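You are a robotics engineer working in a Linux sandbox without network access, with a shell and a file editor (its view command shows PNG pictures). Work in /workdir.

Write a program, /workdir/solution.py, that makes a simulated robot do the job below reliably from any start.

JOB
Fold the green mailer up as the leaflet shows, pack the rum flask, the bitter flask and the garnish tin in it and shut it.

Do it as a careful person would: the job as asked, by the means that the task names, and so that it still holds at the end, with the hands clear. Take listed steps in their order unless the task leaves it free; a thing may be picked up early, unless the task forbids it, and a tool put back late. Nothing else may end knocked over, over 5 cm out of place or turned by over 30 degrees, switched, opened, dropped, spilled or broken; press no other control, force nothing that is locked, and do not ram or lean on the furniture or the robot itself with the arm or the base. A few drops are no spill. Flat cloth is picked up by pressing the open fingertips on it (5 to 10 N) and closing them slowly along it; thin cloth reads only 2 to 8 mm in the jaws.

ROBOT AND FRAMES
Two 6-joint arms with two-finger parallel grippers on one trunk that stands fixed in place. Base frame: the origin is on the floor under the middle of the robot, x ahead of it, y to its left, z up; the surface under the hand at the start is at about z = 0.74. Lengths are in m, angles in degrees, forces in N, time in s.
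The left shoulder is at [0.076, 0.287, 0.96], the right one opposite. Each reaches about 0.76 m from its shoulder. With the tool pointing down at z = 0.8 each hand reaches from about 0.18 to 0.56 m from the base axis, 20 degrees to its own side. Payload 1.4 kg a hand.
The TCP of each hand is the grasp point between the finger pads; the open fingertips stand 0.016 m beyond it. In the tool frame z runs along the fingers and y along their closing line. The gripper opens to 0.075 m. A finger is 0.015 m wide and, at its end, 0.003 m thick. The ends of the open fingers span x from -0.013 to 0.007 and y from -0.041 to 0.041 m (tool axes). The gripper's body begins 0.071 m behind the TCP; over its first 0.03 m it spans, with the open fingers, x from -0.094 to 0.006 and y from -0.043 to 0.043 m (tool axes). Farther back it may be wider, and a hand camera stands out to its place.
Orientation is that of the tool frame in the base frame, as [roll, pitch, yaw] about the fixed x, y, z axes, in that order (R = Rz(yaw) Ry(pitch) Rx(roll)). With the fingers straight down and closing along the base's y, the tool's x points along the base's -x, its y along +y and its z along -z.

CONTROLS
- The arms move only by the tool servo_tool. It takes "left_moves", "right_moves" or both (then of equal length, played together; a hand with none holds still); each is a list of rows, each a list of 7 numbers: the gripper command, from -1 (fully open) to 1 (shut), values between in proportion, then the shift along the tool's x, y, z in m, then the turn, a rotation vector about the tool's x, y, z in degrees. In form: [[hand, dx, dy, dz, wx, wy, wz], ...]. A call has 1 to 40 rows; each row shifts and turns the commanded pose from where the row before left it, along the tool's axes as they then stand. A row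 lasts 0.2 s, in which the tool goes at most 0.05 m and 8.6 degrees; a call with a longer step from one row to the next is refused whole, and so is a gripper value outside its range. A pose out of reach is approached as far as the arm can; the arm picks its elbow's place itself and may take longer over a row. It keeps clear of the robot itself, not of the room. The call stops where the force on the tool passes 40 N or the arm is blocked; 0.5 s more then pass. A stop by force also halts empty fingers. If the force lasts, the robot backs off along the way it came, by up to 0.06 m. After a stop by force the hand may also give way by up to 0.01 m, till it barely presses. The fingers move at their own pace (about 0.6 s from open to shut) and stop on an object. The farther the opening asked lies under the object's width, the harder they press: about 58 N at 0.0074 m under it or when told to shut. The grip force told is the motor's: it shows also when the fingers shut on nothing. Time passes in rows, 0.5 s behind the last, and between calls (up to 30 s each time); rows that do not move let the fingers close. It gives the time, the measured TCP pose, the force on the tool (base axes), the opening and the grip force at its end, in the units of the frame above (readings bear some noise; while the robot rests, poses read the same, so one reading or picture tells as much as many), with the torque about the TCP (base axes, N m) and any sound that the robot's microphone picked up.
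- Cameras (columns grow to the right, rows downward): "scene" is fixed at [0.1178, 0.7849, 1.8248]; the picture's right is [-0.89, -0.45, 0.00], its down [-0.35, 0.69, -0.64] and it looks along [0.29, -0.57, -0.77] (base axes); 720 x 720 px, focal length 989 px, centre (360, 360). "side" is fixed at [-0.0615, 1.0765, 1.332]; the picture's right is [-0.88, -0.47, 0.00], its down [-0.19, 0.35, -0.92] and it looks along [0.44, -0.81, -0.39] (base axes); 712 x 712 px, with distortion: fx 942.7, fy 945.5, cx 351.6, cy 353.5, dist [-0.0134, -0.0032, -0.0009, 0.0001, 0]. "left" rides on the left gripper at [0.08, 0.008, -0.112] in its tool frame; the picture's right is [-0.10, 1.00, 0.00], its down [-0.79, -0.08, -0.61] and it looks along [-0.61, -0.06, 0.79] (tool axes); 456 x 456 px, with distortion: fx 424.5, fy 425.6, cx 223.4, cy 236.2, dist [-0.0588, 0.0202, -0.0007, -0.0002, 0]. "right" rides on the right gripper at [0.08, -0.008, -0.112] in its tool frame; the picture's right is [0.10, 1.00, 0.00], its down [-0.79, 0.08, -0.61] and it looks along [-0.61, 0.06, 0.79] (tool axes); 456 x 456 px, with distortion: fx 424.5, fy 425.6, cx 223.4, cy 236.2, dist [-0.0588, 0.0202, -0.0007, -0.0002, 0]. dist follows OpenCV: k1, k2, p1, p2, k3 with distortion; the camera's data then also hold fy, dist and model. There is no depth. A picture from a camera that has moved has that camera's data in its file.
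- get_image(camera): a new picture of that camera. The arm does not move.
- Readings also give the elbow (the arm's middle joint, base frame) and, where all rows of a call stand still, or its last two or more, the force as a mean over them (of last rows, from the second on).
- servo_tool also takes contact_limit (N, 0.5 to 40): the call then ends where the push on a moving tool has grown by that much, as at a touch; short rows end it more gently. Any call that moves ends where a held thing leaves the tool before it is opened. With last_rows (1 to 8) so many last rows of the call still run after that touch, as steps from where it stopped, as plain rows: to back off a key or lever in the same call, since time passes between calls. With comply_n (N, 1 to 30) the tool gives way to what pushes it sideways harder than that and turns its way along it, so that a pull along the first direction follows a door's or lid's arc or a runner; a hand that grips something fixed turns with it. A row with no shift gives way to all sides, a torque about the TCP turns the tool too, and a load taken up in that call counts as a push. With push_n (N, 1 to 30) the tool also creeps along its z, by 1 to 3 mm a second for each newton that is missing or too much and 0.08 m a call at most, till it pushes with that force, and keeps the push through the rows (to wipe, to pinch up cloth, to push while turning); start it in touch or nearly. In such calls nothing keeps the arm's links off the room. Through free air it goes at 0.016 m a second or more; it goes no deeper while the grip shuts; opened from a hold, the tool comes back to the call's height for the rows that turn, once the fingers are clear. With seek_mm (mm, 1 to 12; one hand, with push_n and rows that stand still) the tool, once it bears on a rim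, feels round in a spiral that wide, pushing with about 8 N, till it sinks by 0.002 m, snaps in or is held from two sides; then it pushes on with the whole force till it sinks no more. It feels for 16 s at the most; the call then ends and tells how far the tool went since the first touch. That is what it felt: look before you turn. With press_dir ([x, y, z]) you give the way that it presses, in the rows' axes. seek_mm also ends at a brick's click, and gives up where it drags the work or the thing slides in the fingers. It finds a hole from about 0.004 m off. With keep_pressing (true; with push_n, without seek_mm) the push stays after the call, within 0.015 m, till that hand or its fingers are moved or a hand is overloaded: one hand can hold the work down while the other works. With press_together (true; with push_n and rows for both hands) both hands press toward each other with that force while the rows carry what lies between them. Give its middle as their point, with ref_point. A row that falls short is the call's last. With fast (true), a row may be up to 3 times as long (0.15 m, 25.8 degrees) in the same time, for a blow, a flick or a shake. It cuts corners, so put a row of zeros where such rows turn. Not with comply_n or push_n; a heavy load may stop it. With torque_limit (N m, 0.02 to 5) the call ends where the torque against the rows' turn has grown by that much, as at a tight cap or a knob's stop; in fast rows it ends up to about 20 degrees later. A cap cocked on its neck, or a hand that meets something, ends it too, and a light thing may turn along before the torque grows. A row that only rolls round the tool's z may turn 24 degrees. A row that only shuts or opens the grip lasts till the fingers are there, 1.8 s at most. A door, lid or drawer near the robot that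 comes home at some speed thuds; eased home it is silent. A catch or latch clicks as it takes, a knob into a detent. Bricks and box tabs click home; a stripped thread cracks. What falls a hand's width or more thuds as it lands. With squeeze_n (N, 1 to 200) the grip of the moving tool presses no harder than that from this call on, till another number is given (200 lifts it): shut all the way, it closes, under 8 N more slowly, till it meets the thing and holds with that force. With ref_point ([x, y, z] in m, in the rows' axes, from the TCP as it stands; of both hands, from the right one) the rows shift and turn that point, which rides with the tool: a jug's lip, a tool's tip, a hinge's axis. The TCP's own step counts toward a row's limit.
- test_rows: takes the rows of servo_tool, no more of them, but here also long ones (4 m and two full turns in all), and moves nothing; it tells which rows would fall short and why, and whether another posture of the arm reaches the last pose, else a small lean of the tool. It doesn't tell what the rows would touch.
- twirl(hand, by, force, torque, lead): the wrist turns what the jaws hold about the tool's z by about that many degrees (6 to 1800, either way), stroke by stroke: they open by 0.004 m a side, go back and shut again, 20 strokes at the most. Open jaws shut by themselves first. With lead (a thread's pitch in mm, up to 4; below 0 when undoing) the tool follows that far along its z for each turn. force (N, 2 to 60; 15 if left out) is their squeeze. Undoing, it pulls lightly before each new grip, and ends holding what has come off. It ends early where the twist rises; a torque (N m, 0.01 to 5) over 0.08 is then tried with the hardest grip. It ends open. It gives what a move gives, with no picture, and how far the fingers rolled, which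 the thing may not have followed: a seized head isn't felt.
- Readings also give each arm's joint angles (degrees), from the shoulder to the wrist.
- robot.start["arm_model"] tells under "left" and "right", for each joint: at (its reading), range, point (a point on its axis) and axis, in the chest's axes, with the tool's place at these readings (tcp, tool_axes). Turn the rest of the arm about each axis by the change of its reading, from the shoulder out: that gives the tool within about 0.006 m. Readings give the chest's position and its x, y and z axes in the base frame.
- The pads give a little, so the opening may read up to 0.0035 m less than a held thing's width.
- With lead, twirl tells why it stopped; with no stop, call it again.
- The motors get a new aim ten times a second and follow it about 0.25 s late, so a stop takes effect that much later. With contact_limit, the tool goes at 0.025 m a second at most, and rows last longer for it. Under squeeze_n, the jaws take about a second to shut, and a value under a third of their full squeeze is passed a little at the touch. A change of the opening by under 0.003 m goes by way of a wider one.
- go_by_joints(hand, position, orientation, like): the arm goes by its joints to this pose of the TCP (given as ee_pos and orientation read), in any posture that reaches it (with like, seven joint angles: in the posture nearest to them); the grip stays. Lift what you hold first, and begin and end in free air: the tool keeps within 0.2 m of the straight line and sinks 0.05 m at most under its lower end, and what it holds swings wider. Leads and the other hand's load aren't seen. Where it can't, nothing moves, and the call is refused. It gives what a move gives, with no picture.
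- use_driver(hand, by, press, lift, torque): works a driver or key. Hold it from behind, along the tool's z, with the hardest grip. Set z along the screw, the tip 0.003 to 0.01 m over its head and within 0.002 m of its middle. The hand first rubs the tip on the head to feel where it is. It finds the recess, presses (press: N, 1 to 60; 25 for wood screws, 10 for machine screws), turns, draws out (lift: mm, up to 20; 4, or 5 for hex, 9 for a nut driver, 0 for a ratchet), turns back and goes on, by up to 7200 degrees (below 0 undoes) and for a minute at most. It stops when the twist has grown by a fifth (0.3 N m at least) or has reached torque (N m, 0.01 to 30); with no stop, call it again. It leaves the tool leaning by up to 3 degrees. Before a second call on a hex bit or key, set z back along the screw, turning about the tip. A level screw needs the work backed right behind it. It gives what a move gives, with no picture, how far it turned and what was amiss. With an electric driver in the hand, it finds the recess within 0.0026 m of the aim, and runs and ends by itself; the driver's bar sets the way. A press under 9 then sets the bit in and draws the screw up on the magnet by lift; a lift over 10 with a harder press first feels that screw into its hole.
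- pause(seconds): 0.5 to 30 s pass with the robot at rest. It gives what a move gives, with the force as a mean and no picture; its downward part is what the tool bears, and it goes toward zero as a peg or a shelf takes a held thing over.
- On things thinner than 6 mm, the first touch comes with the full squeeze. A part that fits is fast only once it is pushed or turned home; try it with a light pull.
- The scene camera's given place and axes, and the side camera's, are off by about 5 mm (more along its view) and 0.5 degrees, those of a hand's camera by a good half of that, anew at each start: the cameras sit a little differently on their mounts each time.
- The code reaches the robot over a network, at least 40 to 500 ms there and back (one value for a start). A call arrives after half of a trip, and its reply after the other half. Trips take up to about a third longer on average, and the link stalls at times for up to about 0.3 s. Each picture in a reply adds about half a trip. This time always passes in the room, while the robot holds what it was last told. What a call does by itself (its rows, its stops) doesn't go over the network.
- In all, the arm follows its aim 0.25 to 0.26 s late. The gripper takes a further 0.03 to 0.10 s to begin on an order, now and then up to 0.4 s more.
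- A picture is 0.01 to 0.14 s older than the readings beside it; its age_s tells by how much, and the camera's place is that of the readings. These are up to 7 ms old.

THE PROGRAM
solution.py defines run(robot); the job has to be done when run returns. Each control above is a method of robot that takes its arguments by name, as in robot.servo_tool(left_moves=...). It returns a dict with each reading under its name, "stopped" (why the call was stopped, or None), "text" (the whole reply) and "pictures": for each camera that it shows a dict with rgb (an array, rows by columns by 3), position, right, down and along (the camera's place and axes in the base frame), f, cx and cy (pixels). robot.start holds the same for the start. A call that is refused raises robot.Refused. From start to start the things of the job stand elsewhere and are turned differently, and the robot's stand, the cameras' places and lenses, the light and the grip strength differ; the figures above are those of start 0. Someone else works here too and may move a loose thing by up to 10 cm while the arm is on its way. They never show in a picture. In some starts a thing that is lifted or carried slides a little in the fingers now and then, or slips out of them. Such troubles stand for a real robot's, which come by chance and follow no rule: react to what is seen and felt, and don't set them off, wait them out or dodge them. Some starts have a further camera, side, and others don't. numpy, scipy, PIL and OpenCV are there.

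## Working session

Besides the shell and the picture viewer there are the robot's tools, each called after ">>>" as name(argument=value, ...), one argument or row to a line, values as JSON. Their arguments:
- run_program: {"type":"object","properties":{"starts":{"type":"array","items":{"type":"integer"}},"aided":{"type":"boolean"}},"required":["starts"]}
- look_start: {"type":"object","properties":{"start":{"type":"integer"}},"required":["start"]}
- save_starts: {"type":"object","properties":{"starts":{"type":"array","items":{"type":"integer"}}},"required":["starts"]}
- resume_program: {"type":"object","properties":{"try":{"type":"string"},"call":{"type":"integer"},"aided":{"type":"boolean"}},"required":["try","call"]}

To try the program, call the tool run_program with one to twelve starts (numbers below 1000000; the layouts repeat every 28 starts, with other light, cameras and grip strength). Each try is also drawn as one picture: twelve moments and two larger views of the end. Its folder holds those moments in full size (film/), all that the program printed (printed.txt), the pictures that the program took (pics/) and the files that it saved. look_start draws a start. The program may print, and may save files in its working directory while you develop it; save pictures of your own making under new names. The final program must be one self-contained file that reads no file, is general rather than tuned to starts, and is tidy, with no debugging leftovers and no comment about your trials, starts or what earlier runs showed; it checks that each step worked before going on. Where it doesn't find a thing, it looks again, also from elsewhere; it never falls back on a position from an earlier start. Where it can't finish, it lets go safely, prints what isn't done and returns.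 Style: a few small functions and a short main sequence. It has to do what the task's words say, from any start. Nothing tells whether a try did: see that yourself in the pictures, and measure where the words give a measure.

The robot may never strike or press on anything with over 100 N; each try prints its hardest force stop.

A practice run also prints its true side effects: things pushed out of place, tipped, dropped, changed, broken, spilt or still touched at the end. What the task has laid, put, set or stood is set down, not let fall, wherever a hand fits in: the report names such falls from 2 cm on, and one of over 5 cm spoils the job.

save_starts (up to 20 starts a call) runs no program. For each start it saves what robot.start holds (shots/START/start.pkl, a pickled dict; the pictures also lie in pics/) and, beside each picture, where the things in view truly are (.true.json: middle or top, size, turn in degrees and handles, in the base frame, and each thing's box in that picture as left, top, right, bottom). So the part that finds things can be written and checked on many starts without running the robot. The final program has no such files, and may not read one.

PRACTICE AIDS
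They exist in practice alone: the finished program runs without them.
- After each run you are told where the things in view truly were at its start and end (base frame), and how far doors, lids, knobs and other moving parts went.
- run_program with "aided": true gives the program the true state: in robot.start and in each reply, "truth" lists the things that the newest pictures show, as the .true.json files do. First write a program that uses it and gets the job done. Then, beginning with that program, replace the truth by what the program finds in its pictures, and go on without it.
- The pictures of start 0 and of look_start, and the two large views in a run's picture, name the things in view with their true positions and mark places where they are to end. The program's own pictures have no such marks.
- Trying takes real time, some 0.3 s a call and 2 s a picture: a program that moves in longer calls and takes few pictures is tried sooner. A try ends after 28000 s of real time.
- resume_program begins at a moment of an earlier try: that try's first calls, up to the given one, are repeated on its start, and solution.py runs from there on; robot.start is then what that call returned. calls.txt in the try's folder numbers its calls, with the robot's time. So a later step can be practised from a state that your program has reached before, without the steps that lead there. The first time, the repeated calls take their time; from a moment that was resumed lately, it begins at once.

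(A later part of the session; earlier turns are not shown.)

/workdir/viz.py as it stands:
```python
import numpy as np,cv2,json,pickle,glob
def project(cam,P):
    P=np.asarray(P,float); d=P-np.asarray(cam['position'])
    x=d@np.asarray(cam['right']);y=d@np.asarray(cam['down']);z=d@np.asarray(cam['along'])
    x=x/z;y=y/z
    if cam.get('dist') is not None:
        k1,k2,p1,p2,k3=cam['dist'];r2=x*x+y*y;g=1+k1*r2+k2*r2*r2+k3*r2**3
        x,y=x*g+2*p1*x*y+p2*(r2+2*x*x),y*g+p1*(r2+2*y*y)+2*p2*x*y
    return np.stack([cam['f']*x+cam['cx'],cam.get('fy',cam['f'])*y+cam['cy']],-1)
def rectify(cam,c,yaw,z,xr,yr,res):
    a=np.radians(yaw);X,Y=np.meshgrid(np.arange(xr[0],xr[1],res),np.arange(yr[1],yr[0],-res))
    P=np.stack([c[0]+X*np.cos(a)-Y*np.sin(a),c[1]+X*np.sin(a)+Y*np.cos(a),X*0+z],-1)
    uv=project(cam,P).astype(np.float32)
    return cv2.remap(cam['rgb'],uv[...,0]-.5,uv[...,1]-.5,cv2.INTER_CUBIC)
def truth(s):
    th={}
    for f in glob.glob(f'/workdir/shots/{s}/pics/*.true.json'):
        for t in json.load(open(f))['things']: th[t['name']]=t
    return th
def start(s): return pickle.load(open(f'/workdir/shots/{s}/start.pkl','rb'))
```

```bash
cd /workdir; cat dev/steps.py
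```

```text
from aid import *
FIRST = frame((0.42, 0.21, TABLE))
WORK = frame((0.385, 0.245, TABLE), rot(Z, -90))
HAND = {-1: "left", 1: "right"}
NAME = {-1: "left ", 1: "right "}
LENGTH = {"front": 62.9, "flap": 56.6}


def mirrored(s, angles):
    """Hand angles given for the box's right side, for side s."""
    right, back, camera = angles
    return (right, back, camera) if s > 0 else (-right, back, -180 - camera)


def at(B, s, tip, angles, width=0.0, finger=None, push=(0, 0, 0)):
    """hand_at for side s, given as for the right side."""
    m = np.array([s, 1, 1])
    return hand_at(B, m * tip, mirrored(s, angles), width, None if finger is None else m * finger, m * push)


def backed(spot, mm, width=None):
    """The hand drawn back along its fingers."""
    return Spot(spot.pose @ frame(-Z * mm / 1000), spot.width if width is None else width)


def raised(spot, mm, width=None):
    return Spot(frame(Z * mm / 1000) @ spot.pose, spot.width if width is None else width)


def shifted(spot, B, mm):
    return Spot(frame(B[:3, :3] @ mm / 1000) @ spot.pose, spot.width)


def between(keys, t):
    """The row of keys {t: values} at t."""
    ts = sorted(keys)
    return np.array([np.interp(t, ts, column) for column in np.array([keys[k] for k in ts], float).T])


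def about(point, axis, deg):
    p = np.asarray(point) / 1000
    return frame(p, rot(axis, deg)) @ frame(-p)


def park(A, *hands):
    A.travel({h: Spot(frame((.3, -.2 if h == 'right' else .42, .95), axes(-Z + .3 * X, -X)), 0) for h in hands})


def pin(A, h, spot, force=20):
    """Presses the shut fingertips on the card; spot(z, push) gives the hand's place."""
    A.move({h: [spot(14, (0, 0, 0))]})
    A.move({h: [spot(0, (0, 0, 0))]}, step=5, settle=1)
    A.move({h: [spot(CARD, (0, 0, -force))]}, step=8, settle=1)


def unpin(A, h, mm=40):
    A.move({h: [raised(A.spot[h], 0)]}, step=10)
    A.move({h: [raised(A.spot[h], mm)]})


def crease_frame(B, name):
    """A frame on the table at the middle of the front wall's or the flap's crease, the panel toward its -y."""
    return B @ (frame((0, -0.0565, 0)) if name == "front" else frame((0, 0.2292, 0), rot(Z, 180)))


def ratchet(A, h, name, x, camera):
    """Creases a flat panel: one finger pins beside its crease while the other levers its edge up."""
    for n in range(6):
        E = crease_frame(A.B, name)
        P = lambda z, a, w, push=(0, 0, 0): hand_at(E, (x, 6.5, z), (0, a, camera), w, Y, push)
        if n == 0: A.travel({h: P(60, 0, 75)})
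        A.move({h: [P(10, -2, 75)]}); A.move({h: [P(-1, -2, 75)]}, step=5, settle=1)
        A.move({h: [P(2.8, -3, 75, (0, 0, -20))]}, step=8, settle=1)
        F, shut = (0, 6, -22), LENGTH[name] - 18
        A.move({h: [P(2.8, -3, LENGTH[name] + 7, F)._replace(width=shut)]}, settle=4, squeeze_n=18 if n == 0 else 14)
        w = A.width(h)
        A.move({h: [P(2.8, a, w, F)._replace(width=shut) for a in (9, 18, 27)]}, turn=3); w2 = A.width(h)
        A.move({h: [P(2.8, 24, w, (0, 0, -12))._replace(width=75)]}, settle=2)
        A.move({h: [P(15, 10, 75)]}, settle=1); rep(A, 'rest w %.0f %.0f' % (w, w2), '', name)
        A.folds[name] += 8; look(A)
        if A.folds[name] > 15: break
    A.move({h: [P(40, 0, 75)]})


def pinch_low(A, h, x, camera):
    """Slips a finger under the front wall's raised edge, pinches the wall and stands it up."""
    B, th, lam = A.B, A.folds['front'], 38
    e = on_panel('front', {'front': th}, x, -119.4, 1.4); tip = np.array([x, e[1] + (e[2] - 3) * np.tan(np.radians(lam)), 3])
    Q = lambda p, w: hand_at(B, p, (0, -lam, camera), w, -Y)
    A.move({h: [Q(tip + (0, -30, 25), 45), Q(tip + (0, -22, 0), 45)]})
    A.move({h: [Q(tip + (0, -1, 0), 45)]}, step=8)
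    A.move({h: [Q(tip + (0, -1, 0), 20)]}, step=4, settle=1, squeeze_n=200)
    A.jaws(h, 0); rep(A, 'clamp', h[0], 'front')
    r = 63 - (e[2] - 3) / np.cos(np.radians(lam))
    R = lambda a, t: hand_at(B, on_panel('front', {'front': a}, x, -56.5 - r), (0, t - 90, camera))
    A.move({h: [R(90 - lam, 90 - lam)] + [R(a, a) for a in (60, 70, 80, 90)]}, step=8, settle=1); rep(A, 'upright', h[0], 'front')
    A.folds['front'] = 87; look(A)


def carry(A, h, goal):
    B = A.B; G = np.linalg.inv(B) @ A.pose(h)
    w, d = turn_of(goal[:3, :3] @ B[:3, :3].T), goal[:3, 3] - B[:3, 3]
    A.B = goal
    A.move({h: [Spot(frame(B[:3, 3] + d * t + Z * z, rot(Z, w[2] * t) @ B[:3, :3]) @ G, 0)
                for t, z in ((0, .004), (.25, .004), (.5, .004), (.75, .004), (1, .004), (1, 0))]}, step=15, turn=6, settle=1)
    rep(A, 'carried', h[0], 'front'); look(A)


def let_go_wall(A, h, lean=20):
    """Leans the held front wall outward, then opens the hand, giving way as the wall springs back."""
    B, T = A.B, A.spot[h].pose
    leant = lambda a: Spot(B @ about((0, -56.5, 1.4), X, a) @ np.linalg.inv(B) @ T, 0)
    A.move({h: [leant(lean / 2), leant(lean)]}, step=12)
    A.move({h: [shifted(leant(lean), B, (0, -5 * k, 0))._replace(width=10 * k) for k in range(1, 5)]}, settle=2)
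    A.move({h: [backed(A.spot[h], 50)]}); rep(A, 'free', '', 'front')
    A.folds['front'] = 46; look(A)


def pinch_wall(A, h, x, camera, lean=20):
    """Pinches the creased front wall and stands it up."""
    B, th = A.B, A.folds['front']
    R = lambda a, t, w=0: hand_at(B, on_panel('front', {'front': a}, x, -56.5 - 42), (-15, -t, camera), w)
    A.travel({h: raised(R(th, 0, 45), 60)}); A.move({h: [backed(R(th, lean, 45), 35)]}); A.move({h: [R(th, lean, 45)]}, step=15, settle=1)
    A.jaws(h, 0, squeeze_n=200); rep(A, 'clamp', h[0], 'front')
    A.move({h: [R(90 - t, t) for t in (lean, lean / 2, 0)]}, step=12, settle=1); rep(A, 'upright', h[0], 'front')
    A.folds['front'] = 87; look(A)


SWEEP = {0: (-35, 50, 180), 30: (-30, 45, 180), 45: (-30, 45, 180), 75: (-15, 28, 180), 100: (-10, 25, 180)}


def raise_back(A):
    """The right hand pins the base while the left one, hooked under the flap, folds the back wall over."""
    behind = lambda a, y=272, under=-4: hand_at(A.B, on_panel('lid', {'back': a}, -30, y, under), between(SWEEP, a))
    base = lambda z, push: hand_at(A.B, (0, 0, z), (-20, -40, 185), push=push)
    out = lambda: shifted(behind(0), A.B, (0, 35, 0))
    A.travel({'right': base(70, (0, 0, 0)), 'left': raised(out(), 40)})
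    pin(A, 'right', base); rep(A, 'pin', 'r', 'front'); look(A)
    A.move({'left': [out()]}); A.move({'left': [behind(0)]}, step=10, settle=1); rep(A, 'under', 'l', 'flap', 'lid', 'back')
    for a in ((8, 16, 24, 32, 40), (50, 60, 70, 80, 90, 103)):
        A.folds.update(back=a[-1] - 18, lid=10, flap=25)
        A.move({'left': [behind(b) for b in a]}, step=20); rep(A, 'fold%d' % a[-1], 'lr', 'flap', 'lid', 'back')
    A.folds.update(back=41, lid=0)
    A.move({'left': [behind(b) for b in (85, 70, 55, 40)] + [behind(40, 218, 6)]}); rep(A, 'rest', 'l', 'flap', 'lid', 'back')
    for a in ((55, 70, 85, 100), (112, 122)):
        A.folds.update(back=a[-1] - 6, lid=10, flap=20)
        A.move({'left': [behind(b, 218 - (b - 40) / 4, 3) for b in a]}, step=20); rep(A, 'fold%d' % a[-1], 'lr', 'flap', 'lid', 'back')
    A.folds.update(back=58, lid=0)
    A.move({'left': [behind(b, 222, 3) for b in (100, 85, 70, 55)] + [behind(50, 250, 3)]}, settle=1); rep(A, 'rest', 'l', 'flap', 'lid', 'back', 'front')
    unpin(A, 'right', 60); look(A)
    top = on_panel('flap', A.folds, -30, 286)
    A.move({'left': [hand_at(A.B, top + (0, 35, -20), (-25, 15, 180)), hand_at(A.B, top + (0, 20, 25), (-30, 0, 180))]})
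    park(A, 'right')
    A.move({'left': [hand_at(A.B, top + (0, -120, 25), (-30, 0, 180))]}); rep(A, 'over', '', 'back')


OUTER = (33, -5, -90)
LID = {50: (68, -15, -90, 16), 70: (68, 10, -65, 12), 90: (60, 15, -60, 9), 110: (45, 15, -60, 5), 160: (45, 15, -60, 2)}


def hover(A, s):
    """Takes a hand to its waiting place beside the box, clear of the standing lid."""
    A.travel({HAND[s]: at(A.B, s, (185, -20, 110), (20, -12, -15))})


def pin_side(A, s):
    hover(A, s)
    spot = lambda z, push: at(A.B, s, (155, 10, z), OUTER, push=push)
    A.travel({HAND[s]: shifted(spot(60, (0, 0, 0)), A.B, (15 * s, 0, 0))})
    pin(A, HAND[s], spot); rep(A, 'pin', HAND[s][0]); look(A)


def behind_lid(A, a, x=100, y=182, off=0, force=0, s=1):
    *angles, under = between(LID, a)
    return at(A.B, s, on_panel('lid', {'back': a}, x, y, under + off), angles, push=(0, 0, -force))


def overbend_back(A):
    pin_side(A, -1)
    a0 = A.folds['back'] - 3
    out = shifted(behind_lid(A, a0), A.B, (65, 0, 0))
    A.travel({'right': backed(out, 40)}); A.move({'right': [out, behind_lid(A, a0)]}, step=20); rep(A, 'behind', 'r', 'back')
    A.folds['back'] = 135
    A.move({'right': [behind_lid(A, b) for b in (70, 85, 100, 115, 126, 136)]}, step=15); A.move({'right': [behind_lid(A, 136, 72, 126)]}, step=12)
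    A.folds['back'] = 150
    A.move({'right': [behind_lid(A, b, 72, 126, 0, f) for b, f in ((143, 6), (150, 13), (154, 22))]}, step=6, settle=5); wait(A, 12); rep(A, 'fold', 'r', 'back', 'lid', 'right back ear')
    A.folds['back'] = 86
    A.move({'right': [behind_lid(A, b, 72, 126) for b in (150, 140, 125, 110, 95, 80)] + [behind_lid(A, 78, 72, 126, 4)]}, step=15)
    A.move({'right': [shifted(A.spot['right'], A.B, (110, 5, 10))]})
    unpin(A, 'left'); hover(A, -1); hover(A, 1); snap(A); rep(A, 'rest', '', 'back', 'lid', 'right wing', 'right back ear'); look(A)


def hold_front(A, s, force=10):
    """Pinches the front wall toward side s, stands it up and presses the box on the table with it."""
    h, th = HAND[s], A.folds['front']
    R = lambda a, t, w=0, f=0: at(A.B, s, on_panel('front', {'front': a}, 45, -56.5 - 40), (30, -t, 0), w, push=(0, 0, -f))
    lean = min(90 - th, 20)
    A.travel({h: backed(R(th, lean, 40), 55)}); A.move({h: [R(th, lean, 40)]}, step=15, settle=1)
    A.jaws(h, 0, squeeze_n=200); rep(A, 'clamp', h[0], 'front')
    A.move({h: [R(90 - lean, lean), R(80, 10), R(88, 2)]}, step=12, settle=1)
    A.folds['front'] = 88; look(A)
    A.move({h: [R(88, 2, 0, force)]}, step=8, settle=1); rep(A, 'held', h[0], 'front'); look(A)


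EARS = {"back": {0: (48, 10, -80), 30: (48, 5, -85), 60: (48, -17, -105), 75: (45, -27, -125), 90: (40, -36, -135),
                 120: (25, -48, -130), 150: (17, -56, -138), 175: (5, -58, -138)},
        "front": {60: (15, -40, -135), 90: (25, -35, -135), 120: (30, -30, -135), 140: (40, -25, -135), 158: (45, -15, -125)}}


def fold_ear(A, s, wall):
    h, ear, k = HAND[s], NAME[s] + wall + ' ear', 1 if wall == 'back' else -1
    def behind(a, off=0):
        tip = on_panel(ear, {wall: A.folds[wall], ear: a}, s * 137, k * 70.5, 4 + off)
        return hand_at(A.B, tip, mirrored(s, between(EARS[wall], a)))
    a0 = min(A.folds[ear], 0)
    out = shifted(behind(a0, 8), A.B, (40 * s, 0, 0))
    A.travel({h: raised(out, 70)}); A.move({h: [out, behind(a0, 8)]}, step=20); rep(A, 'behind', h[0], ear)
    for a in ((0, 20, 40, 60, 75, 90, 105, 120), (135, 150, 165, 178)):
        A.folds[ear] = min(a[-1], 170)
        A.move({h: [behind(b) for b in a]}, step=10, settle=8 if a[-1] > 170 else 1); rep(A, 'fold%d' % a[-1], h[0], ear, wall)
    A.folds[ear] = 95
    A.move({h: [behind(b) for b in (160, 140, 120, 100, 80)] + [behind(75, 4)]}, step=15)
    A.move({h: [shifted(A.spot[h], A.B, (25 * s, 0, 70))]}); hover(A, s); snap(A); rep(A, 'rest', '', ear, wall); look(A)


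def stand_back(A, s):
    h = HAND[s]; P = lambda a: behind_lid(A, a, s=s)
    a0 = min(A.folds['back'], 84) - 6
    out = shifted(P(a0), A.B, (65 * s, 0, 0))
    A.travel({h: backed(out, 40)}); A.move({h: [out, P(a0)]}, step=20)
    A.move({h: [P(89)]}, step=6, settle=2); rep(A, 'pushed', h[0], 'back', 'lid')
    A.folds['back'] = 87
    A.move({h: [P(78)]}, step=10); A.move({h: [shifted(A.spot[h], A.B, (85 * s, 0, 0))]})
    hover(A, s); snap(A); rep(A, 'rest', '', 'back', NAME[s] + 'back ear', NAME[s] + 'front ear'); look(A)


def let_go_front(A, s):
    h = HAND[s]
    A.move({h: [Spot(A.spot[h].pose, 0)]}, step=8); A.jaws(h, 30)
    A.move({h: [backed(A.spot[h], 70)]}); hover(A, s); A.folds['front'] = 84; snap(A); rep(A, 'let go', '', 'front', 'back'); look(A)


def wait(A, t):
    if not dry(A.robot): A.robot.pause(seconds=t)


def polar(x, z, r, deg):
    return np.array([x + r * np.cos(np.radians(deg)), 0, z + r * np.sin(np.radians(deg))])


def tip_box(A, s, edge, deg):
    """The holding hand tips the box over its far edge, so that side s rises."""
    h = HAND[-s]; held = A.spot[h]
    A.move({h: [Spot(held.pose, 0)]}, step=8)
    A.move({h: [Spot(A.B @ about((-s * edge, 0, 0), Y, -s * deg) @ np.linalg.inv(A.B) @ held.pose, 0)]}, step=8, settle=1)
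    return held


def roll_side(A, s):
    h, n = HAND[s], NAME[s]; N = (n + 'outer', n + 'top', n + 'inner'); y = np.array([0, -10, 0])
    P = lambda tip, lean, front, w=0: at(A.B, s, tip + y, (lean, -front, -90), w, -X)
    A.travel({h: P((275, 0, 60), 50, 15)}); A.move({h: [P((265, 0, 12), 55, 15)]})
    held = tip_box(A, s, *((230, 5) if s > 0 else (100, 7))); rep(A, 'tipped', 'lr', 'front', *N)
    A.move({h: [P((208, 0, 10), 55, 15)]}, step=15)
    A.move({HAND[-s]: [Spot(held.pose, 0), held]}, step=8, settle=1); rep(A, 'under', 'lr', 'front', *N)
    for a in ((12, 20, 30, 45), (60, 75, 90, 100)):
        A.folds[N[0]] = min(90, a[-1] - 5)
        A.move({h: [P(polar(98.2, 1.4, 108, b), 55 - b * .25, 15 + b * .15) for b in a]}, step=15); rep(A, 'up%d' % a[-1], h[0], *N, 'back', 'lid', n + 'wing', n + 'back ear', n + 'front ear')
    snap(A)
    ROLL = ((118, 44, 30, 0), (125, 44, 30, 62), (150, 46, 30, 66), (178, 52, 30, 70), (200, 58, 24, 69), (225, 62, 16, 55), (240, 61, 10, 42), (250, 60, 5, 30))
    for k in (ROLL[:2], ROLL[2:4], ROLL[4:6], ROLL[6:]):
        A.folds.update({N[1]: min(90, k[-1][0] - 90), N[2]: max(0, k[-1][0] - 180)})
        A.move({h: [P(polar(95, 66, r, b) + (0, 2, 0), lean, 30, w) for b, r, lean, w in k]}, step=8, settle=2); rep(A, 'roll%d' % k[-1][0], h[0], *N, 'back', 'front')
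    latch(A, s)


def latch(A, s):
    h, n = HAND[s], NAME[s]; N = (n + 'outer', n + 'top', n + 'inner')
    S = lambda z, w=0: at(A.B, s, (95, -7, z), (0, -30, -90), w)
    for _ in range(3):
        A.move({h: [S(16)]}, step=4, settle=4, squeeze_n=200); text = A.last['text']; rep(A, 'squeezed', h[0], *N, 'back', 'front')
        A.folds.update(dict.fromkeys(N, 90))
        A.jaws(h, 0, squeeze_n=7); text += A.last['text']
        A.move({h: [S(10)]}, step=2, settle=2); text += A.last['text']; rep(A, 'dragged', h[0], *N)
        A.jaws(h, 30); text += A.last['text']
        if 'click' in text or dry(A.robot): break
    A.move({h: [backed(A.spot[h], 85)]}, squeeze_n=200); rep(A, 'free', '', *N)
    Q = lambda z, f=0: at(A.B, s, (90.5, -6, z), (0, -20, -45), push=(0, 0, -f))
    A.move({h: [Q(85)]}, settle=2); A.move({h: [Q(69)]}, step=5, settle=1); rep(A, 'on', h[0], *N)
    A.move({h: [Q(65, 18)]}, step=8, settle=2); rep(A, 'pressed', h[0], *N)
    A.move({h: [Q(90)]}); hover(A, s); snap(A); rep(A, 'free', '', *N, 'back', 'front')


SECOND = frame((0.41, 0.16, TABLE), rot(Z, -90))


FINAL = frame((0.38, 0.16, TABLE), rot(Z, -60))
GOODS = {"rum flask": 42, "bitter flask": 42, "garnish tin": 48}


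def item_frame(A, name):
    if dry(A.robot): return frame(({'r': (.614, -.35, .75), 'b': (.615, -.258, .75), 'g': (.616, -.166, .75)})[name[0]], rot(Z, 89))
    snap(A, 'right'); t = things(A).get(name) or {'rum flask': dict(centre=(.614, -.35), yaw=89), 'bitter flask': dict(centre=(.615, -.258), yaw=85), 'garnish tin': dict(centre=(.616, -.166), yaw=92)}[name]
    return frame((*t['centre'][:2], .75), rot(Z, t['yaw']))


def pack(A, name, x):
    h, w = 'right', GOODS[name]
    I = item_frame(A, name)
    G = lambda F, tip, width, tilt=0: hand_at(F @ about(tip, Y, tilt), tip, (0, -36, -90), width)
    I = max((I, I @ frame(R=rot(Z, 180))), key=lambda F: margin(h, G(F, (0, 4, 4), 0).pose))
    A.travel({h: G(I, (0, 4, 70), 70)}); A.move({h: [G(I, (0, 4, 30), 70)]}); A.move({h: [G(I, (0, 4, 4), 70)]}, step=10, settle=1)
    A.jaws(h, 0, rows=6, squeeze_n=30); rep(A, 'grasp', 'r')
    A.move({h: [G(I, (0, 4, 30), 0), G(I, (0, 4, 80), 0)]}, step=20); rep(A, 'lifted', 'r')
    tilt = -15 * np.sign(x)
    A.travel({h: G(A.B, (200, -20, 95), 0)}); rep(A, 'way', 'r')
    low = 4 + CARD + w / 2 * np.sin(np.radians(abs(tilt)))
    A.move({h: [G(A.B, (x / 2, 0, 95), 0), G(A.B, (x * .8, 5, 60), 0, tilt), G(A.B, (x, 8, low + 15), 0, tilt)]}, step=25); rep(A, 'over', 'r')
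    A.move({h: [G(A.B, (x, 8, low), 0, tilt)]}, step=6, settle=1); rep(A, 'down', 'r')
    A.jaws(h, w + 4); rep(A, 'open', 'r')
    A.move({h: [G(A.B, (x * .9, 5, 40), w + 4, tilt), G(A.B, (x / 2, -5, 95), w + 7), G(A.B, (200, -20, 100), w + 7)]}); snap(A); rep(A, 'out', 'r'); look(A)
    if not dry(A.robot):
        for n in GOODS:
            if n in things(A): t = things(A)[n]; print('   ', n, (apply(np.linalg.inv(A.B), t['centre']) * 1000).round(), t['yaw'])


WINGS = {1: {0: (55, -20, -30), 30: (55, -20, -30), 60: (55, -50, -60), 145: (55, -50, -60), 170: (55, -65, -60)},
         -1: {0: (-55, 10, -195), 30: (-70, -5, -165), 60: (-70, -20, -150), 120: (-70, -20, -150), 145: (-55, -35, -150), 170: (-40, -50, -150)}}
GIVE = {-10: (87, 0), 0: (88, 0), 15: (92, 6), 45: (92, 6), 90: (90, 0), 120: (85, -3), 170: (83, -10)}


def fold_wing(A, s, end=168):
    h, wing = HAND[s], NAME[s] + 'wing'
    def behind(a, off=0, give=True):
        back, lid = between(GIVE, a) if give else (87, 0)
        return hand_at(A.B, on_panel(wing, {'back': back, 'lid': lid, wing: a}, s * 130, 178, 4 + off), between(WINGS[s], a))
    out = shifted(behind(-10, 8), A.B, (45 * s, 0, 0))
    A.travel({h: shifted(out, A.B, (20 * s, -40, 20))}); A.move({h: [out, behind(-10, 8)]}, step=20); rep(A, 'behind', h[0], wing, 'back', 'lid')
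    for a in ((0, 15, 30, 45, 60, 75, 90, 105, 120), (135, 150, 160, end)):
        A.folds[wing] = min(a[-1], 163); A.folds['back'], A.folds['lid'] = between(GIVE, a[-1])
        A.move({h: [behind(b) for b in a]}, step=10, settle=1); rep(A, 'fold%d' % a[-1], h[0], wing, 'back', 'lid')
    A.folds.update({wing: 92, 'back': 85, 'lid': 0})
    A.move({h: [behind(b, 0, False) for b in (150, 130, 110, 90, 75)]}, step=15)
    A.move({h: [shifted(A.spot[h], A.B, (50 * s, -10, 10))]}); hover(A, s); snap(A); rep(A, 'rest', '', wing, 'back', 'lid'); look(A)


def crease_flap(A, h='left', end=95, hold=5):
    back = A.folds['back'] = 87
    R = lambda a, w=0: hand_at(A.B, on_panel('flap', {'back': back, 'flap': a}, 0, 229.2 + 22), (-15, 90 - back - a, 180), w)
    A.travel({h: shifted(backed(R(0, 50), 50), A.B, (-90, -40, 0))}); A.move({h: [backed(R(0, 50), 50), R(0, 50)]}, step=15, settle=1)
    A.jaws(h, 0, squeeze_n=200); rep(A, 'clamp', h[0], 'flap', 'lid', 'back')
    for a in ((10, 20, 30, 40, 50), (60, 70, 80, end)):
        A.folds['flap'] = a[-1]
        A.move({h: [R(b) for b in a]}, turn=5, settle=1); rep(A, 'fold%d' % a[-1], h[0], 'flap', 'lid', 'back')
    snap(A); wait(A, hold); rep(A, 'held', h[0], 'flap', 'lid', 'back')
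    A.folds['flap'] = 52
    A.move({h: [R(b) for b in (80, 65, 52)]}); A.jaws(h, 35); A.move({h: [backed(A.spot[h], 55)]})
    hover(A, -1); snap(A); rep(A, 'rest', '', 'flap', 'lid', 'back'); look(A)


def shut(A, h='left'):
    N, w = ('flap', 'lid', 'back', 'front'), 58; park(A, 'right')
    folds = lambda g, phi: {'back': 90, 'lid': 90 - g, 'flap': phi}
    def F(g, phi, f=0, off=0, s=37, most=20):
        lean = min(g - np.degrees(np.arcsin(s * np.sin(np.radians(phi)) / (w - 2))), most)
        return hand_at(A.B, on_panel('flap', folds(g, phi), 0, 229.2 + s, 1.5 + off), (0, lean, 180), w, -Y, push=(0, f * .4, -f))
    g0, p0 = 180 - A.folds['back'] - A.folds['lid'], A.folds['flap']
    first = lambda off: F(g0, p0, 0, off, 44, -15)
    A.travel({h: shifted(first(35), A.B, (-90, -20, 0))}); A.move({h: [first(30), first(3)]}, step=15); rep(A, 'on', h[0], *N)
    A.folds.update(folds(65, 76)); A.move({h: [F(75, 64, 2, s=43, most=-5), F(65, 76, 3, s=40, most=8)]}, step=8); rep(A, 'shut65', h[0], *N)
    for k in (((56, 90, 4),), ((53, 105, 6),), ((50, 120, 8),), ((42, 122, 8), (34, 122, 8)), ((27, 120, 7), (22, 117, 6), (18, 114, 6))):
        A.folds.update(folds(*k[-1][:2]))
        A.move({h: [F(*v) for v in k]}, step=6, turn=4, settle=1); rep(A, 'shut%d' % k[-1][0], h[0], *N)
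    snap(A)
    L = lambda g, r, off=0, f=0, w=72, x=0: hand_at(A.B, on_panel('lid', folds(g, 0), x, 119.5 + r, 2 + off), (0, 0, 180), w, Y, push=(0, 0, -f))
    A.move({h: [L(17, 45, 0, 8)]}, step=4, turn=4, settle=1); rep(A, 'open', h[0], *N)
    A.move({h: [L(8, 47, 0, 12)]}, step=4, settle=2); rep(A, 'deep', h[0], *N)
    A.move({h: [L(8, 47, 10), L(8, 88, 14)]}, step=12, settle=1); rep(A, 'off', h[0], *N)
    A.folds.update(folds(0, 90))
    A.move({h: [L(g, 88, 0, 4) for g in (8, 4, 0)]}, step=6, settle=1); rep(A, 'press', h[0], *N)
    A.move({h: [L(0, 88, 0, 6)]}, settle=2); rep(A, 'pressed', h[0], *N); wait(A, 8)
    A.move({h: [L(0, 88, 25)]}, step=10); rep(A, 'off', h[0], *N)
    W = lambda y, z: hand_at(A.B, (-25, y, z), (0, -20, 180))
    A.move({h: [W(-85, 90), W(-80, 55), W(-70, 55)]}); A.move({h: [W(-59, 55)]}, step=3, settle=2); rep(A, 'wall', h[0], *N)
    A.move({h: [W(-80, 58), W(-80, 100)]})
    hover(A, -1); snap(A); snap(A, 'scene'); rep(A, 'end', '', *N); wait(A, 10); rep(A, 'end', '', *N)
```

```bash
cd /workdir; cat dev/vision.py dev/vt.py; cat solution.py
```

```text
from itertools import product
from scipy.optimize import least_squares
from core import *

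View = namedtuple("View", "rgb green clear K pose noise")
FINGER = np.array([(x, y, z) for z, xs, ys in ((18, (-7, 9), (-2, 6)), (-46, (-91, 9), (-2, 23))) for x in xs for y in ys])
HAND_PARTS = [((-96, 9), (-62, 62), (-46, -75)), ((-78, -10), (-34, 34), (-75, -200)), ((-14, 100), (-24, 24), (-102, -138))]
LINKS = {1: ((-45, 45), (-50, 50), (-40, 300)), 2: ((-45, 285), (-50, 50), (-40, 100)), 3: ((-35, 95), (-42, 42), (-110, 35))}


def dense(outline, spacing=4.0):
    corners = np.c_[outline, np.zeros(len(outline))]
    return np.vstack([np.linspace(a, b, 1 + int(np.linalg.norm(b - a) / spacing), endpoint=False)
                      for a, b in zip(corners, np.roll(corners, -1, 0))])


RIMS = {name: dense(panel[3]) for name, panel in PANELS.items()}
CUTS = np.cumsum([len(rim) for rim in RIMS.values()])[:-1]


def camera_pose(picture):
    return frame(picture["position"], axes(picture["along"], picture["right"]))


def project(K, pose, points):
    p = (points - pose[:3, 3]) @ pose[:3, :3]
    return np.clip(p[:, :2] / np.maximum(p[:, 2:], 0.01) @ K[:2, :2] + K[:2, 2], -8000, 8000)


def arm_parts(hand, T, width):
    """The corners of convex pieces that enclose an arm whose hand is at T."""
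    links = chain(hand, joints(hand, T))
    parts = [(T, (FINGER + Y * width / 2) * (1, s, 1)) for s in (1, -1)] + [(T, list(product(*b))) for b in HAND_PARTS]
    parts += [(links[i], list(product(*b))) for i, b in LINKS.items()]
    return [apply(F, np.array(corners) / 1000) for F, corners in parts]


def make_view(picture, pose, parts, noise):
    """An undistorted picture, with how green each pixel is and where no part of the robot hides the table."""
    K = np.array([[picture["f"], 0, picture["cx"] - 0.5], [0, picture.get("fy") or picture["f"], picture["cy"] - 0.5], Z])
    dist = np.zeros(5) if picture.get("dist") is None else np.array(picture["dist"], float)
    rgb = cv2.undistort(np.ascontiguousarray(picture["rgb"], np.uint8), K, dist)
    clear = cv2.undistort(np.full(rgb.shape[:2], 255, np.uint8), K, dist) // 255
    for part in parts:
        if ((part - pose[:3, 3]) @ pose[:3, 2]).min() > 0.02:
            cv2.fillConvexPoly(clear, cv2.convexHull(project(K, pose, part).astype(np.int32)), 0)
    clear = cv2.erode(clear, np.ones((7, 7), np.uint8), borderValue=0)
    colour = np.log(cv2.GaussianBlur(rgb.astype(np.float32), (0, 0), 0.7) + 6)
    return View(rgb, np.clip((colour[..., 1] - colour[..., 0] - 0.08) / 0.14, 0, 1), clear, K, pose, noise)


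def rims(B, folds):
    """Points along all panels' outlines, and each one's offset to a face of its panel."""
    frames = panel_frames(folds)
    points = np.vstack([apply(frames[name], rim) for name, rim in RIMS.items()])
    faces = np.vstack([np.tile(frames[name][:3, 2] * CARD / 2, (len(rim), 1)) for name, rim in RIMS.items()])
    return apply(B, points / 1000), faces @ B[:3, :3].T / 1000


def drawn(view, pixels):
    mask = np.zeros(view.green.shape, np.uint8)
    for outline in np.split(pixels, CUTS):
        cv2.fillPoly(mask, [np.round(outline * 8).astype(np.int32)], 1, shift=3)
    return mask.astype(np.float32)


def edge_gaps(view, pixels, reach):
    """The outline points on the mailer's silhouette, their outward normals, and how far out the green really ends."""
    tangent = np.vstack([np.roll(p, -1, 0) - np.roll(p, 1, 0) for p in np.split(pixels, CUTS)])
    normal = tangent[:, ::-1] * (1, -1) / (np.linalg.norm(tangent, axis=1, keepdims=True) + 1e-9)
    mask = drawn(view, pixels)

    def sample(image, steps):
        spots = (pixels[:, None] + normal[:, None] * steps[:, None]).astype(np.float32)
        return cv2.remap(image, spots, None, cv2.INTER_LINEAR)
    outward = sample(mask, np.array([-2.0, 2.0])) @ (1, -1)
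    steps = np.arange(-reach, reach + 1.0)
    clear = sample(view.clear.astype(np.float32), steps) > 0.99
    used = np.flatnonzero((abs(outward) > 0.9) & clear[:, reach - 3:reach + 4].all(1))
    gaps = (sample(view.green - mask, steps) * clear).sum(1) + 0.5
    return used, (normal * np.sign(outward)[:, None])[used], gaps[used]


Fit = namedtuple("Fit", "B folds poses spread share count information")


def fit(views, B, folds, slack, reaches):
    """Moves the mailer, its folds and the cameras till its silhouette lies on the green's edge in all views.

    slack is how far off each may be: {"place": mm, "yaw": degrees, fold: degrees}."""
    names = [name for name in slack if name in PANELS]
    n = 3 + len(names)
    prior = np.r_[[slack["place"]] * 2, slack["yaw"], [slack[name] for name in names],
                  np.ravel([[v.noise[0]] * 3 + [v.noise[1]] * 3 + [0.5] for v in views])]
    mailer = lambda x: (B @ nudge(np.array([0, 0, x[2], x[0], x[1], 0])),
                        {**folds, **{name: folds[name] + d for name, d in zip(names, x[3:])}})

    def pixels(view, shape, y):
        (points, faces), pose = shape, view.pose @ nudge(y)
        near = np.sign(((view.pose[:3, 3] - points) * faces).sum(1, keepdims=True))
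        return project(view.K, pose, points + near * faces)
    x = np.zeros(len(prior))
    for reach in reaches:
        shape, shapes = rims(*mailer(x)), [rims(*mailer(x + d)) for d in np.eye(len(x))[:n] * 0.01]
        information, pull, errors = np.diag(prior ** -2.0), -x / prior ** 2, []
        for i, view in enumerate(views):
            own = np.arange(7) + n + 7 * i
            now = pixels(view, shape, x[own])
            used, normal, gaps = edge_gaps(view, now, reach)
            moved = [pixels(view, s, x[own]) for s in shapes] + [pixels(view, shape, x[own] + d) for d in np.eye(7)[:6] * 0.01]
            J = np.zeros((len(used), len(x)))
            J[:, np.r_[:n, own]] = np.array([((p - now)[used] * normal).sum(1) * 100 for p in moved] + [np.ones(len(used))]).T
            error = gaps - x[own[6]]
            weight = 1 / (1 + (3 * error / reach) ** 2) ** (2 if reach < 6 else 1) / max(4.0, reach)
            information, pull = information + J.T * weight @ J, pull + J.T * weight @ error
            errors += list(abs(error))
        x = x + np.linalg.solve(information, pull)
    spread = dict(zip(["x", "y", "yaw"] + names, np.sqrt(np.diag(np.linalg.inv(information)))))
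    poses = [view.pose @ nudge(y) for view, y in zip(views, x[n:].reshape(-1, 7))]
    return Fit(*mailer(x), poses, spread, np.mean(np.array(errors + [9]) < 1.5), len(errors), information[n:n + 6, n:n + 6])
import sys,time;sys.path[:0]=['/workdir','/workdir/dev']
import viz,pickle
from vision import *
def reading(st,h): return frame(st[h+'_ee_pos'],Rotation.from_euler('xyz',st[h+'_orientation'],degrees=True).as_matrix())
def show(v,f=None,i=0,size=456):
    im=v.rgb[...,::-1].copy();im[v.clear==0]=im[v.clear==0]*.6+(60,0,60)
    if f is not None:
        P,F=rims(f.B,f.folds);pose=f.poses[i];u=project(v.K,pose,P+np.sign(((pose[:3,3]-P)*F).sum(1,keepdims=True))*F);used,n,g=edge_gaps(v,u,3)
        for p,e in zip(u[used],g): cv2.circle(im,tuple(np.round(p*8).astype(int)),8,(255,255,0) if abs(e)<1.5 else (0,0,255),-1,cv2.LINE_AA,3)
    return cv2.resize(im,(size,size),interpolation=cv2.INTER_AREA)
def sheet(ims,cols,out='/tmp/m.png'):
    ims=ims+[ims[0]*0]*(-len(ims)%cols);cv2.imwrite(out,np.vstack([np.hstack(ims[i:i+cols]) for i in range(0,len(ims),cols)]))
FLAT=dict.fromkeys(PANELS,0.0)
if __name__=='__main__':
    ims=[]
    for s in range(28):
        d=viz.start(s);m=viz.truth(s)['green mailer'];B=frame([*m['centre'][:2],.74],rot(Z,m['yaw']))
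        parts=sum([arm_parts(h,reading(d,h),75) for h in SIDE],[]);o=[s]
        for c,noise in(('scene',(.5,5)),('left',(3,10))):
            t=time.time();p=d['pictures'][c];v=make_view(p,camera_pose(p),parts,noise);f=fit([v],B,FLAT,{'place':.01,'yaw':.01},(40,40,30,20,12,8,5,3,3,3))
            e=np.linalg.inv(v.pose)@f.poses[0];o+=[c,f.count,round(f.share,2),turn_of(e[:3,:3]).round(1),(e[:3,3]*1000).round(),'%.2fs'%(time.time()-t)]
            if s in(0,1,2,4,5,23): ims.append(show(v,f))
        print(*o)
    sheet(ims,4)
import sys; sys.path[:0]=['/workdir/dev']
from steps import *
def run(robot):
    A=setup(robot,(52,374));look(A);A.folds['flap']=48
    shut(A)
```

```bash
cd /workdir; cat viz.py; cat dev/cal0.py dev/cal1.py dev/fit0.py; cat dev/dry.py; ls runs | tail -5; ls runs/005_start26 runs/005_start26/pics | head -50
```

```text
import numpy as np,cv2,json,pickle,glob
def project(cam,P):
    P=np.asarray(P,float); d=P-np.asarray(cam['position'])
    x=d@np.asarray(cam['right']);y=d@np.asarray(cam['down']);z=d@np.asarray(cam['along'])
    x=x/z;y=y/z
    if cam.get('dist') is not None:
        k1,k2,p1,p2,k3=cam['dist'];r2=x*x+y*y;g=1+k1*r2+k2*r2*r2+k3*r2**3
        x,y=x*g+2*p1*x*y+p2*(r2+2*x*x),y*g+p1*(r2+2*y*y)+2*p2*x*y
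    return np.stack([cam['f']*x+cam['cx'],cam.get('fy',cam['f'])*y+cam['cy']],-1)
def rectify(cam,c,yaw,z,xr,yr,res):
    a=np.radians(yaw);X,Y=np.meshgrid(np.arange(xr[0],xr[1],res),np.arange(yr[1],yr[0],-res))
    P=np.stack([c[0]+X*np.cos(a)-Y*np.sin(a),c[1]+X*np.sin(a)+Y*np.cos(a),X*0+z],-1)
    uv=project(cam,P).astype(np.float32)
    return cv2.remap(cam['rgb'],uv[...,0]-.5,uv[...,1]-.5,cv2.INTER_CUBIC)
def truth(s):
    th={}
    for f in glob.glob(f'/workdir/shots/{s}/pics/*.true.json'):
        for t in json.load(open(f))['things']: th[t['name']]=t
    return th
def start(s): return pickle.load(open(f'/workdir/shots/{s}/start.pkl','rb'))
from fit0 import *
np.set_printoptions(precision=1,suppress=True,linewidth=200)
def camT(c):
    R=np.column_stack([c['right'],c['down'],c['along']]);u,_,v=np.linalg.svd(R);return frame(c['position'],u@v)
def p6(x): return frame(x[3:6],Rotation.from_rotvec(x[:3]).as_matrix())
def log6(T): return np.r_[Rotation.from_matrix(T[:3,:3]).as_rotvec(),T[:3,3]]
inv=np.linalg.inv
def load(run,s):
    L=pickle.load(open(f'/workdir/runs/{run}_start{s}/log.pkl','rb'))
    m=truth(s)['green mailer'];B=frame([*m['centre'][:2],.74],rot(Z,m['yaw']));D={'left':[],'right':[]}
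    for e in L:
        h=e['cam']
        if h not in D: continue
        x,k,r=fitcam(e['pic'],B,poly,(40,25,12,6,3,3))
        if k<110 or r>.45: continue
        st=e['state'];T=frame(st[h+'_ee_pos'],Rotation.from_euler('xyz',st[h+'_orientation'],degrees=True).as_matrix())
        D[h].append(dict(T=T,q=np.delete(st[h+'_joint angles'],2),C=camT(moved(e['pic'],x)),Cr=camT(e['pic']),k=k,r=r,pic=e['pic']))
    return B,D
if __name__=='__main__':
    out={s:load('005',s) for s in (26,0)};pickle.dump(out,open('/tmp/cal.pkl','wb'))
    for s,(B,D) in out.items():
        for h in D:
            print(s,h,len(D[h]))
            for d in D[h][:8]:
                M=inv(d['T'])@d['Cr'];Tt=d['C']@inv(M)
                print(d['q'],d['k'],round(d['r'],2),(Tt[:3,3]-d['T'][:3,3])*1000,turn_of(Tt[:3,:3]@d['T'][:3,:3].T),'fk',(forward(h,d['q'])[:3,3]-d['T'][:3,3])*1000,M[:3,3]*1000)
from cal0 import *
out=pickle.load(open('/tmp/cal.pkl','rb'))
def grav(h,q):
    F=chain(h,q);s=SIDE[h];ax=[-s*Z,Y,Y,Y,s*X,s*Z]
    com=[(1,[0,0,.132],1.4),(2,[.125,0,.05],1.0),(3,[.02,0,-.06],.45),(4,[0,0,0],.4),(5,[0,0,-.07],.7)]
    t=np.zeros(6)
    for i in range(6):
        for j,c,m in com:
            if j>=i: t[i]+=np.cross(apply(F[j],c)-F[i][:3,3],[0,0,-9.81*m])@(F[i][:3,:3]@ax[i])
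    return t
for model in ('off','off+grav','off+grav+sign','off+grav+gain','off+base'):
  print(model)
  for s,(B,D) in out.items():
    for h in D:
        ds=D[h];M0=inv(ds[0]['T'])@ds[0]['Cr'];qs=[joints(h,d['T']) for d in ds];gs=[grav(h,q) for q in qs]
        def res(x,show=False):
            r=[]
            for d,q,g in zip(ds,qs,gs):
                qq=q+x[:6]
                if 'grav' in model: qq=qq+x[15:21]*g
                if 'sign' in model: qq=qq+x[21:27]*np.tanh(g/.05)
                if 'gain' in model: qq=qq+x[21:27]*(q-np.mean(qs,0))/60
                T=forward(h,qq)@M0@p6(x[6:12])
                if 'base' in model: T=p6(x[21:27]/100)@T
                W=frame([x[12],x[13],0])@frame(B[:3,3])@frame(R=rot(Z,x[14]))@frame(-B[:3,3])
                C=W@d['C'];e=log6(inv(C)@T);k=[0,0,.3]
                ep=apply(T,k)-apply(C,k)
                r.append(np.r_[np.degrees(e[:3])/.2,ep*1000])
            if show: return np.array(r)
            return np.r_[np.ravel(r),x[:6]/5,x[6:9]/.03,x[9:12]/.005,x[12:14]/.0005,x[14]/.3,x[15:27]/2]
        o=least_squares(res,np.zeros(27),loss='soft_l1');r=res(o.x,1);x=o.x
        np.set_printoptions(precision=2)
        print(' ',s,h,'rms deg',(r[:,:3].std(0)*.2),'mm',r[:,3:].std(0),'off',x[:6],'mnt',np.degrees(x[6:9]),x[9:12]*1000,'g',x[15:21],x[21:27] if model.count('+')>1 or 'base' in model else '')
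import sys; sys.path[:0]=['/workdir','/workdir/dev']
from viz import *
from kin import *
from scipy.optimize import least_squares
from scipy.ndimage import map_coordinates
half=[(11,-119.4),(95,-119.4),(95,-117.3),(123,-115.7),(147.8,-101.8),(147.8,-62.5),(147.8,-57.7),(161.3,-57.7),(161.3,-53.9),(168,-53.8),(229.6,-50.8),(229.6,50.8),(168,53.8),(161.3,53.9),(161.3,57.7),(147.8,57.7),(147.8,62.5),(147.8,101.8),(123,115.7),(95,117.3),(87.2,122),(100.5,125.1),(110.5,130.9),(120.5,139.6),(130.5,151.6),(141.4,168.5),(141.4,203.8),(87.2,222.8),(87.2,229.2),(82.6,229.2),(82.6,265),(80,274),(76.5,279.4),(70.5,283.6),(62,285.8)]
poly=np.array(half+[(-x,y) for x,y in half[::-1]])/1000
def samples(poly,step=.004):
    P=[];N=[]
    for a,b in zip(poly,np.roll(poly,-1,0)):
        L=np.linalg.norm(b-a)
        if L<.011 or (abs(a[0])<.012 and abs(b[0])<.012): continue
        d=(b-a)/L
        for t in np.arange(.003,L-.003,step): P.append(a+d*t);N.append([d[1],-d[0]])
    return np.array(P),np.array(N)
def chroma(rgb):
    f=cv2.GaussianBlur(rgb.astype(np.float32),(0,0),.6)
    return (f[...,1]-f[...,0])/(f[...,1]+f[...,0]+10)
def moved(cam,x):
    R=Rotation.from_rotvec(x[:3]).as_matrix();c=dict(cam)
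    for k in('right','down','along'): c[k]=R@np.asarray(cam[k])
    c['position']=np.asarray(cam['position'])+x[3:6];return c
def fitcam(cam,T,poly,ranges=(25,12,6,3,3),x0=None,thick=.0028):
    P,N=samples(poly);g=chroma(cam['rgb']);x=np.zeros(6) if x0 is None else x0
    W=apply(T,np.c_[P,np.full(len(P),thick)]);Nw=np.c_[N,0*P[:,0]]@T[:3,:3].T
    facing=((np.asarray(cam['position'])-W)*Nw).sum(1)>0
    #W[facing,2]-=thick
    for r in ranges:
        c=moved(cam,x);u=project(c,W);t=project(c,W+np.cross(Z,Nw)*.001)-u;n=np.c_[t[:,1],-t[:,0]];n/=np.linalg.norm(n,axis=1)[:,None]
        n*=np.sign(((project(c,W+Nw*.001)-u)*n).sum(1))[:,None]
        s=np.arange(-r-3,r+3.1,.5);pts=u[:,None]+s[None,:,None]*n[:,None]
        v=map_coordinates(g,[pts[...,1]-.5,pts[...,0]-.5],order=1,cval=np.nan)
        ok=(v[:,:-12]>.04)&(v[:,12:]<-.05)
        sc=np.where(ok,v[:,4:-8]-v[:,8:-4],0);sc=np.nan_to_num(sc);k=sc.argmax(1);good=sc.max(1)>.04
        k=np.clip(k,1,sc.shape[1]-2);i=np.arange(len(k));a,b,cc=sc[i,k-1],sc[i,k],sc[i,k+1]
        off=s[6:-6][k]+.5*np.clip(.5*(a-cc)/(a-2*b+cc-1e-9),-1,1);tgt=u+off[:,None]*n
        good&=((W-c['position'])@c['along']>.05)
        if good.sum()<20: return x,0,9
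        res=lambda x:np.r_[((project(moved(cam,x),W[good])-tgt[good])*n[good]).sum(1),x[:3]/.2,x[3:]/.05]
        o=least_squares(res,x,loss='soft_l1',f_scale=max(.3,r/10));x=o.x
    return x,good.sum(),np.median(abs(o.fun[:-6]))
if __name__=='__main__':
    acc=0;n=0
    for s in range(28):
        m=truth(s)['green mailer'];T=frame([*m['centre'][:2],.74],rot(Z,m['yaw']));d=start(s);o=[s]
        for cn in('scene','left'):
            cam=d['pictures'][cn];x,k,e=fitcam(cam,T,poly,(40,25,12,6,3,3) if cn=='left' else (15,8,4,3))
            if cn=='scene' or (k>100 and e<.5):
                im=rectify(moved(cam,x),m['centre'],m['yaw'],.7428,(-.24,.24),(-.13,.295),.00025).astype(np.float32)
                if cn=='scene': acc=acc+im;n+=1
            if cn=='left': print(s,k,round(e,2),np.degrees(x[:3]).round(1),(x[3:]*1000).round(1),end=' | ');c=moved(cam,x);tcp=np.array(d['left_ee_pos']);print('tcp err',((Rotation.from_rotvec(x[:3]).apply(tcp-cam['position'])+c['position']-tcp)*1000).round(1))
    im=acc/n;np.save('/tmp/avg.npy',im)
"""Kinematic stand-in: python3 dev/dry.py [state.pkl]; reports the least slack between rep() marks."""
import sys,runpy,pickle;sys.path[:0]=['/workdir/dev']
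from srch import *
import core
class Dry:
    dry=True
    class Refused(Exception): pass
    def __init__(s,state=None,B=None):
        s.T={'left':frame((.25,.11,1.0),np.diag([1.,-1,-1])@rot(Z,180)),'right':frame((.36,-.16,.95),np.diag([1.,-1,-1])@rot(Z,180))};s.w={'left':75,'right':75}
        s.state,s.B0,s.t,s.worst,s.n=state,B,0,{},0;s.start=s.reply()
    def reply(s):
        r={'stopped':None,'text':'','clock':s.t}
        for h in SIDE: r.update({h+'_ee_pos':s.T[h][:3,3],h+'_orientation':Rotation.from_matrix(s.T[h][:3,:3]).as_euler('xyz',degrees=True),h+'_gripper_width':max(s.w[h],2.5)/1000,h+'_finger_force':0,h+'_wrist_force':np.zeros(3)})
        return r
    def arms(s):
        A=s.A=Arms(s);A.folds={n:0.0 for n in PANELS};A.B=s.B0
        if s.state:
            A.__dict__.update(s.state);A.aim={h:A.spot[h].pose for h in SIDE};s.T=dict(A.aim);s.w=dict(A.grip);A.last=s.reply()
        to=A.to_aim;A.to_aim=lambda h,T,load=None:to(h,T)
        return A
    def low(s,k,v):
        s.worst[k]=min(s.worst.get(k,1e9),v)
    def servo_tool(s,left_moves=None,right_moves=None,**o):
        M={h:m for h,m in(('left',left_moves),('right',right_moves)) if m};n=len(list(M.values())[0]);s.t+=n*.2+.6;s.n+=1
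        Bi=np.linalg.inv(s.A.B);F=panel_frames(s.A.folds);trees={k:cKDTree(apply(F[k],PP[k])) for k in PANELS} if s.full else {}
        for i in range(n):
            for h,m in M.items():
                r=m[i];s.T[h]=s.T[h]@frame(r[1:4],Rotation.from_rotvec(r[4:],degrees=True).as_matrix());s.w[h]=(1-r[0])*37.5
                g=margin(h,s.T[h]);s.low(h[0]+'joint',g)
                s.low(h[0]+'trunk',trunk(np.vstack([apply(s.T[h],BODY[h]),links(h,joints(h,s.T[h]))[:330]])))
            if i%2==0 or i==n-1:
                C={h:cloud(h,s.T[h],s.w[h]) for h in SIDE};P={h:np.vstack(list(C[h].values())) for h in SIDE}
                s.low('hands',cKDTree(P['left']).query(P['right'],distance_upper_bound=.1)[0].min()*1000-20)
                for h in M:
                    b=apply(Bi,np.vstack([v for k,v in C[h].items() if k not in('tip','fing')]))*1000;s.low(h[0]+'table',b[:,2].min()-3)
                    for k,t in trees.items(): s.low(h[0]+'/'+k,t.query(b,distance_upper_bound=20)[0].min())
        return s.reply()
    full=True
    def note(s,tag):
        print('%4.0f'%s.t,tag,' '.join('%s:%.0f'%kv for kv in s.worst.items() if kv[1]<8));s.worst={}
if __name__=='__main__':
    import glob
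    st=None
    if len(sys.argv)>2:
        from aid import states
        st=[v for k,v in states('/workdir/runs/%s/state.pkl'%sys.argv[1]) if v['calls']==int(sys.argv[2])][0]
    R=Dry(st,box_at(.434,.072,-97));runpy.run_path('/workdir/solution.py')['run'](R);R.note('end');print(R.n,'calls')
053_start26
054_start26
055_start26
056_start26
057_start26
runs/005_start26:
calls.txt
film
film.png
log.pkl
pics
printed.txt
solution.py

runs/005_start26/pics:
000_left.json
000_left.png
000_right.json
000_right.png
000_scene.json
000_scene.png
000_side.json
000_side.png
002_scene.json
002_scene.png
004_left.json
004_left.png
007_left.json
007_left.png
009_left.json
009_left.png
011_left.json
011_left.png
014_left.json
014_left.png
016_left.json
016_left.png
018_left.json
018_left.png
021_left.json
021_left.png
023_left.json
023_left.png
025_left.json
025_left.png
028_left.json
028_left.png
030_left.json
030_left.png
032_left.json
032_left.png
035_left.json
035_left.png
037_left.json
037_left.png
```

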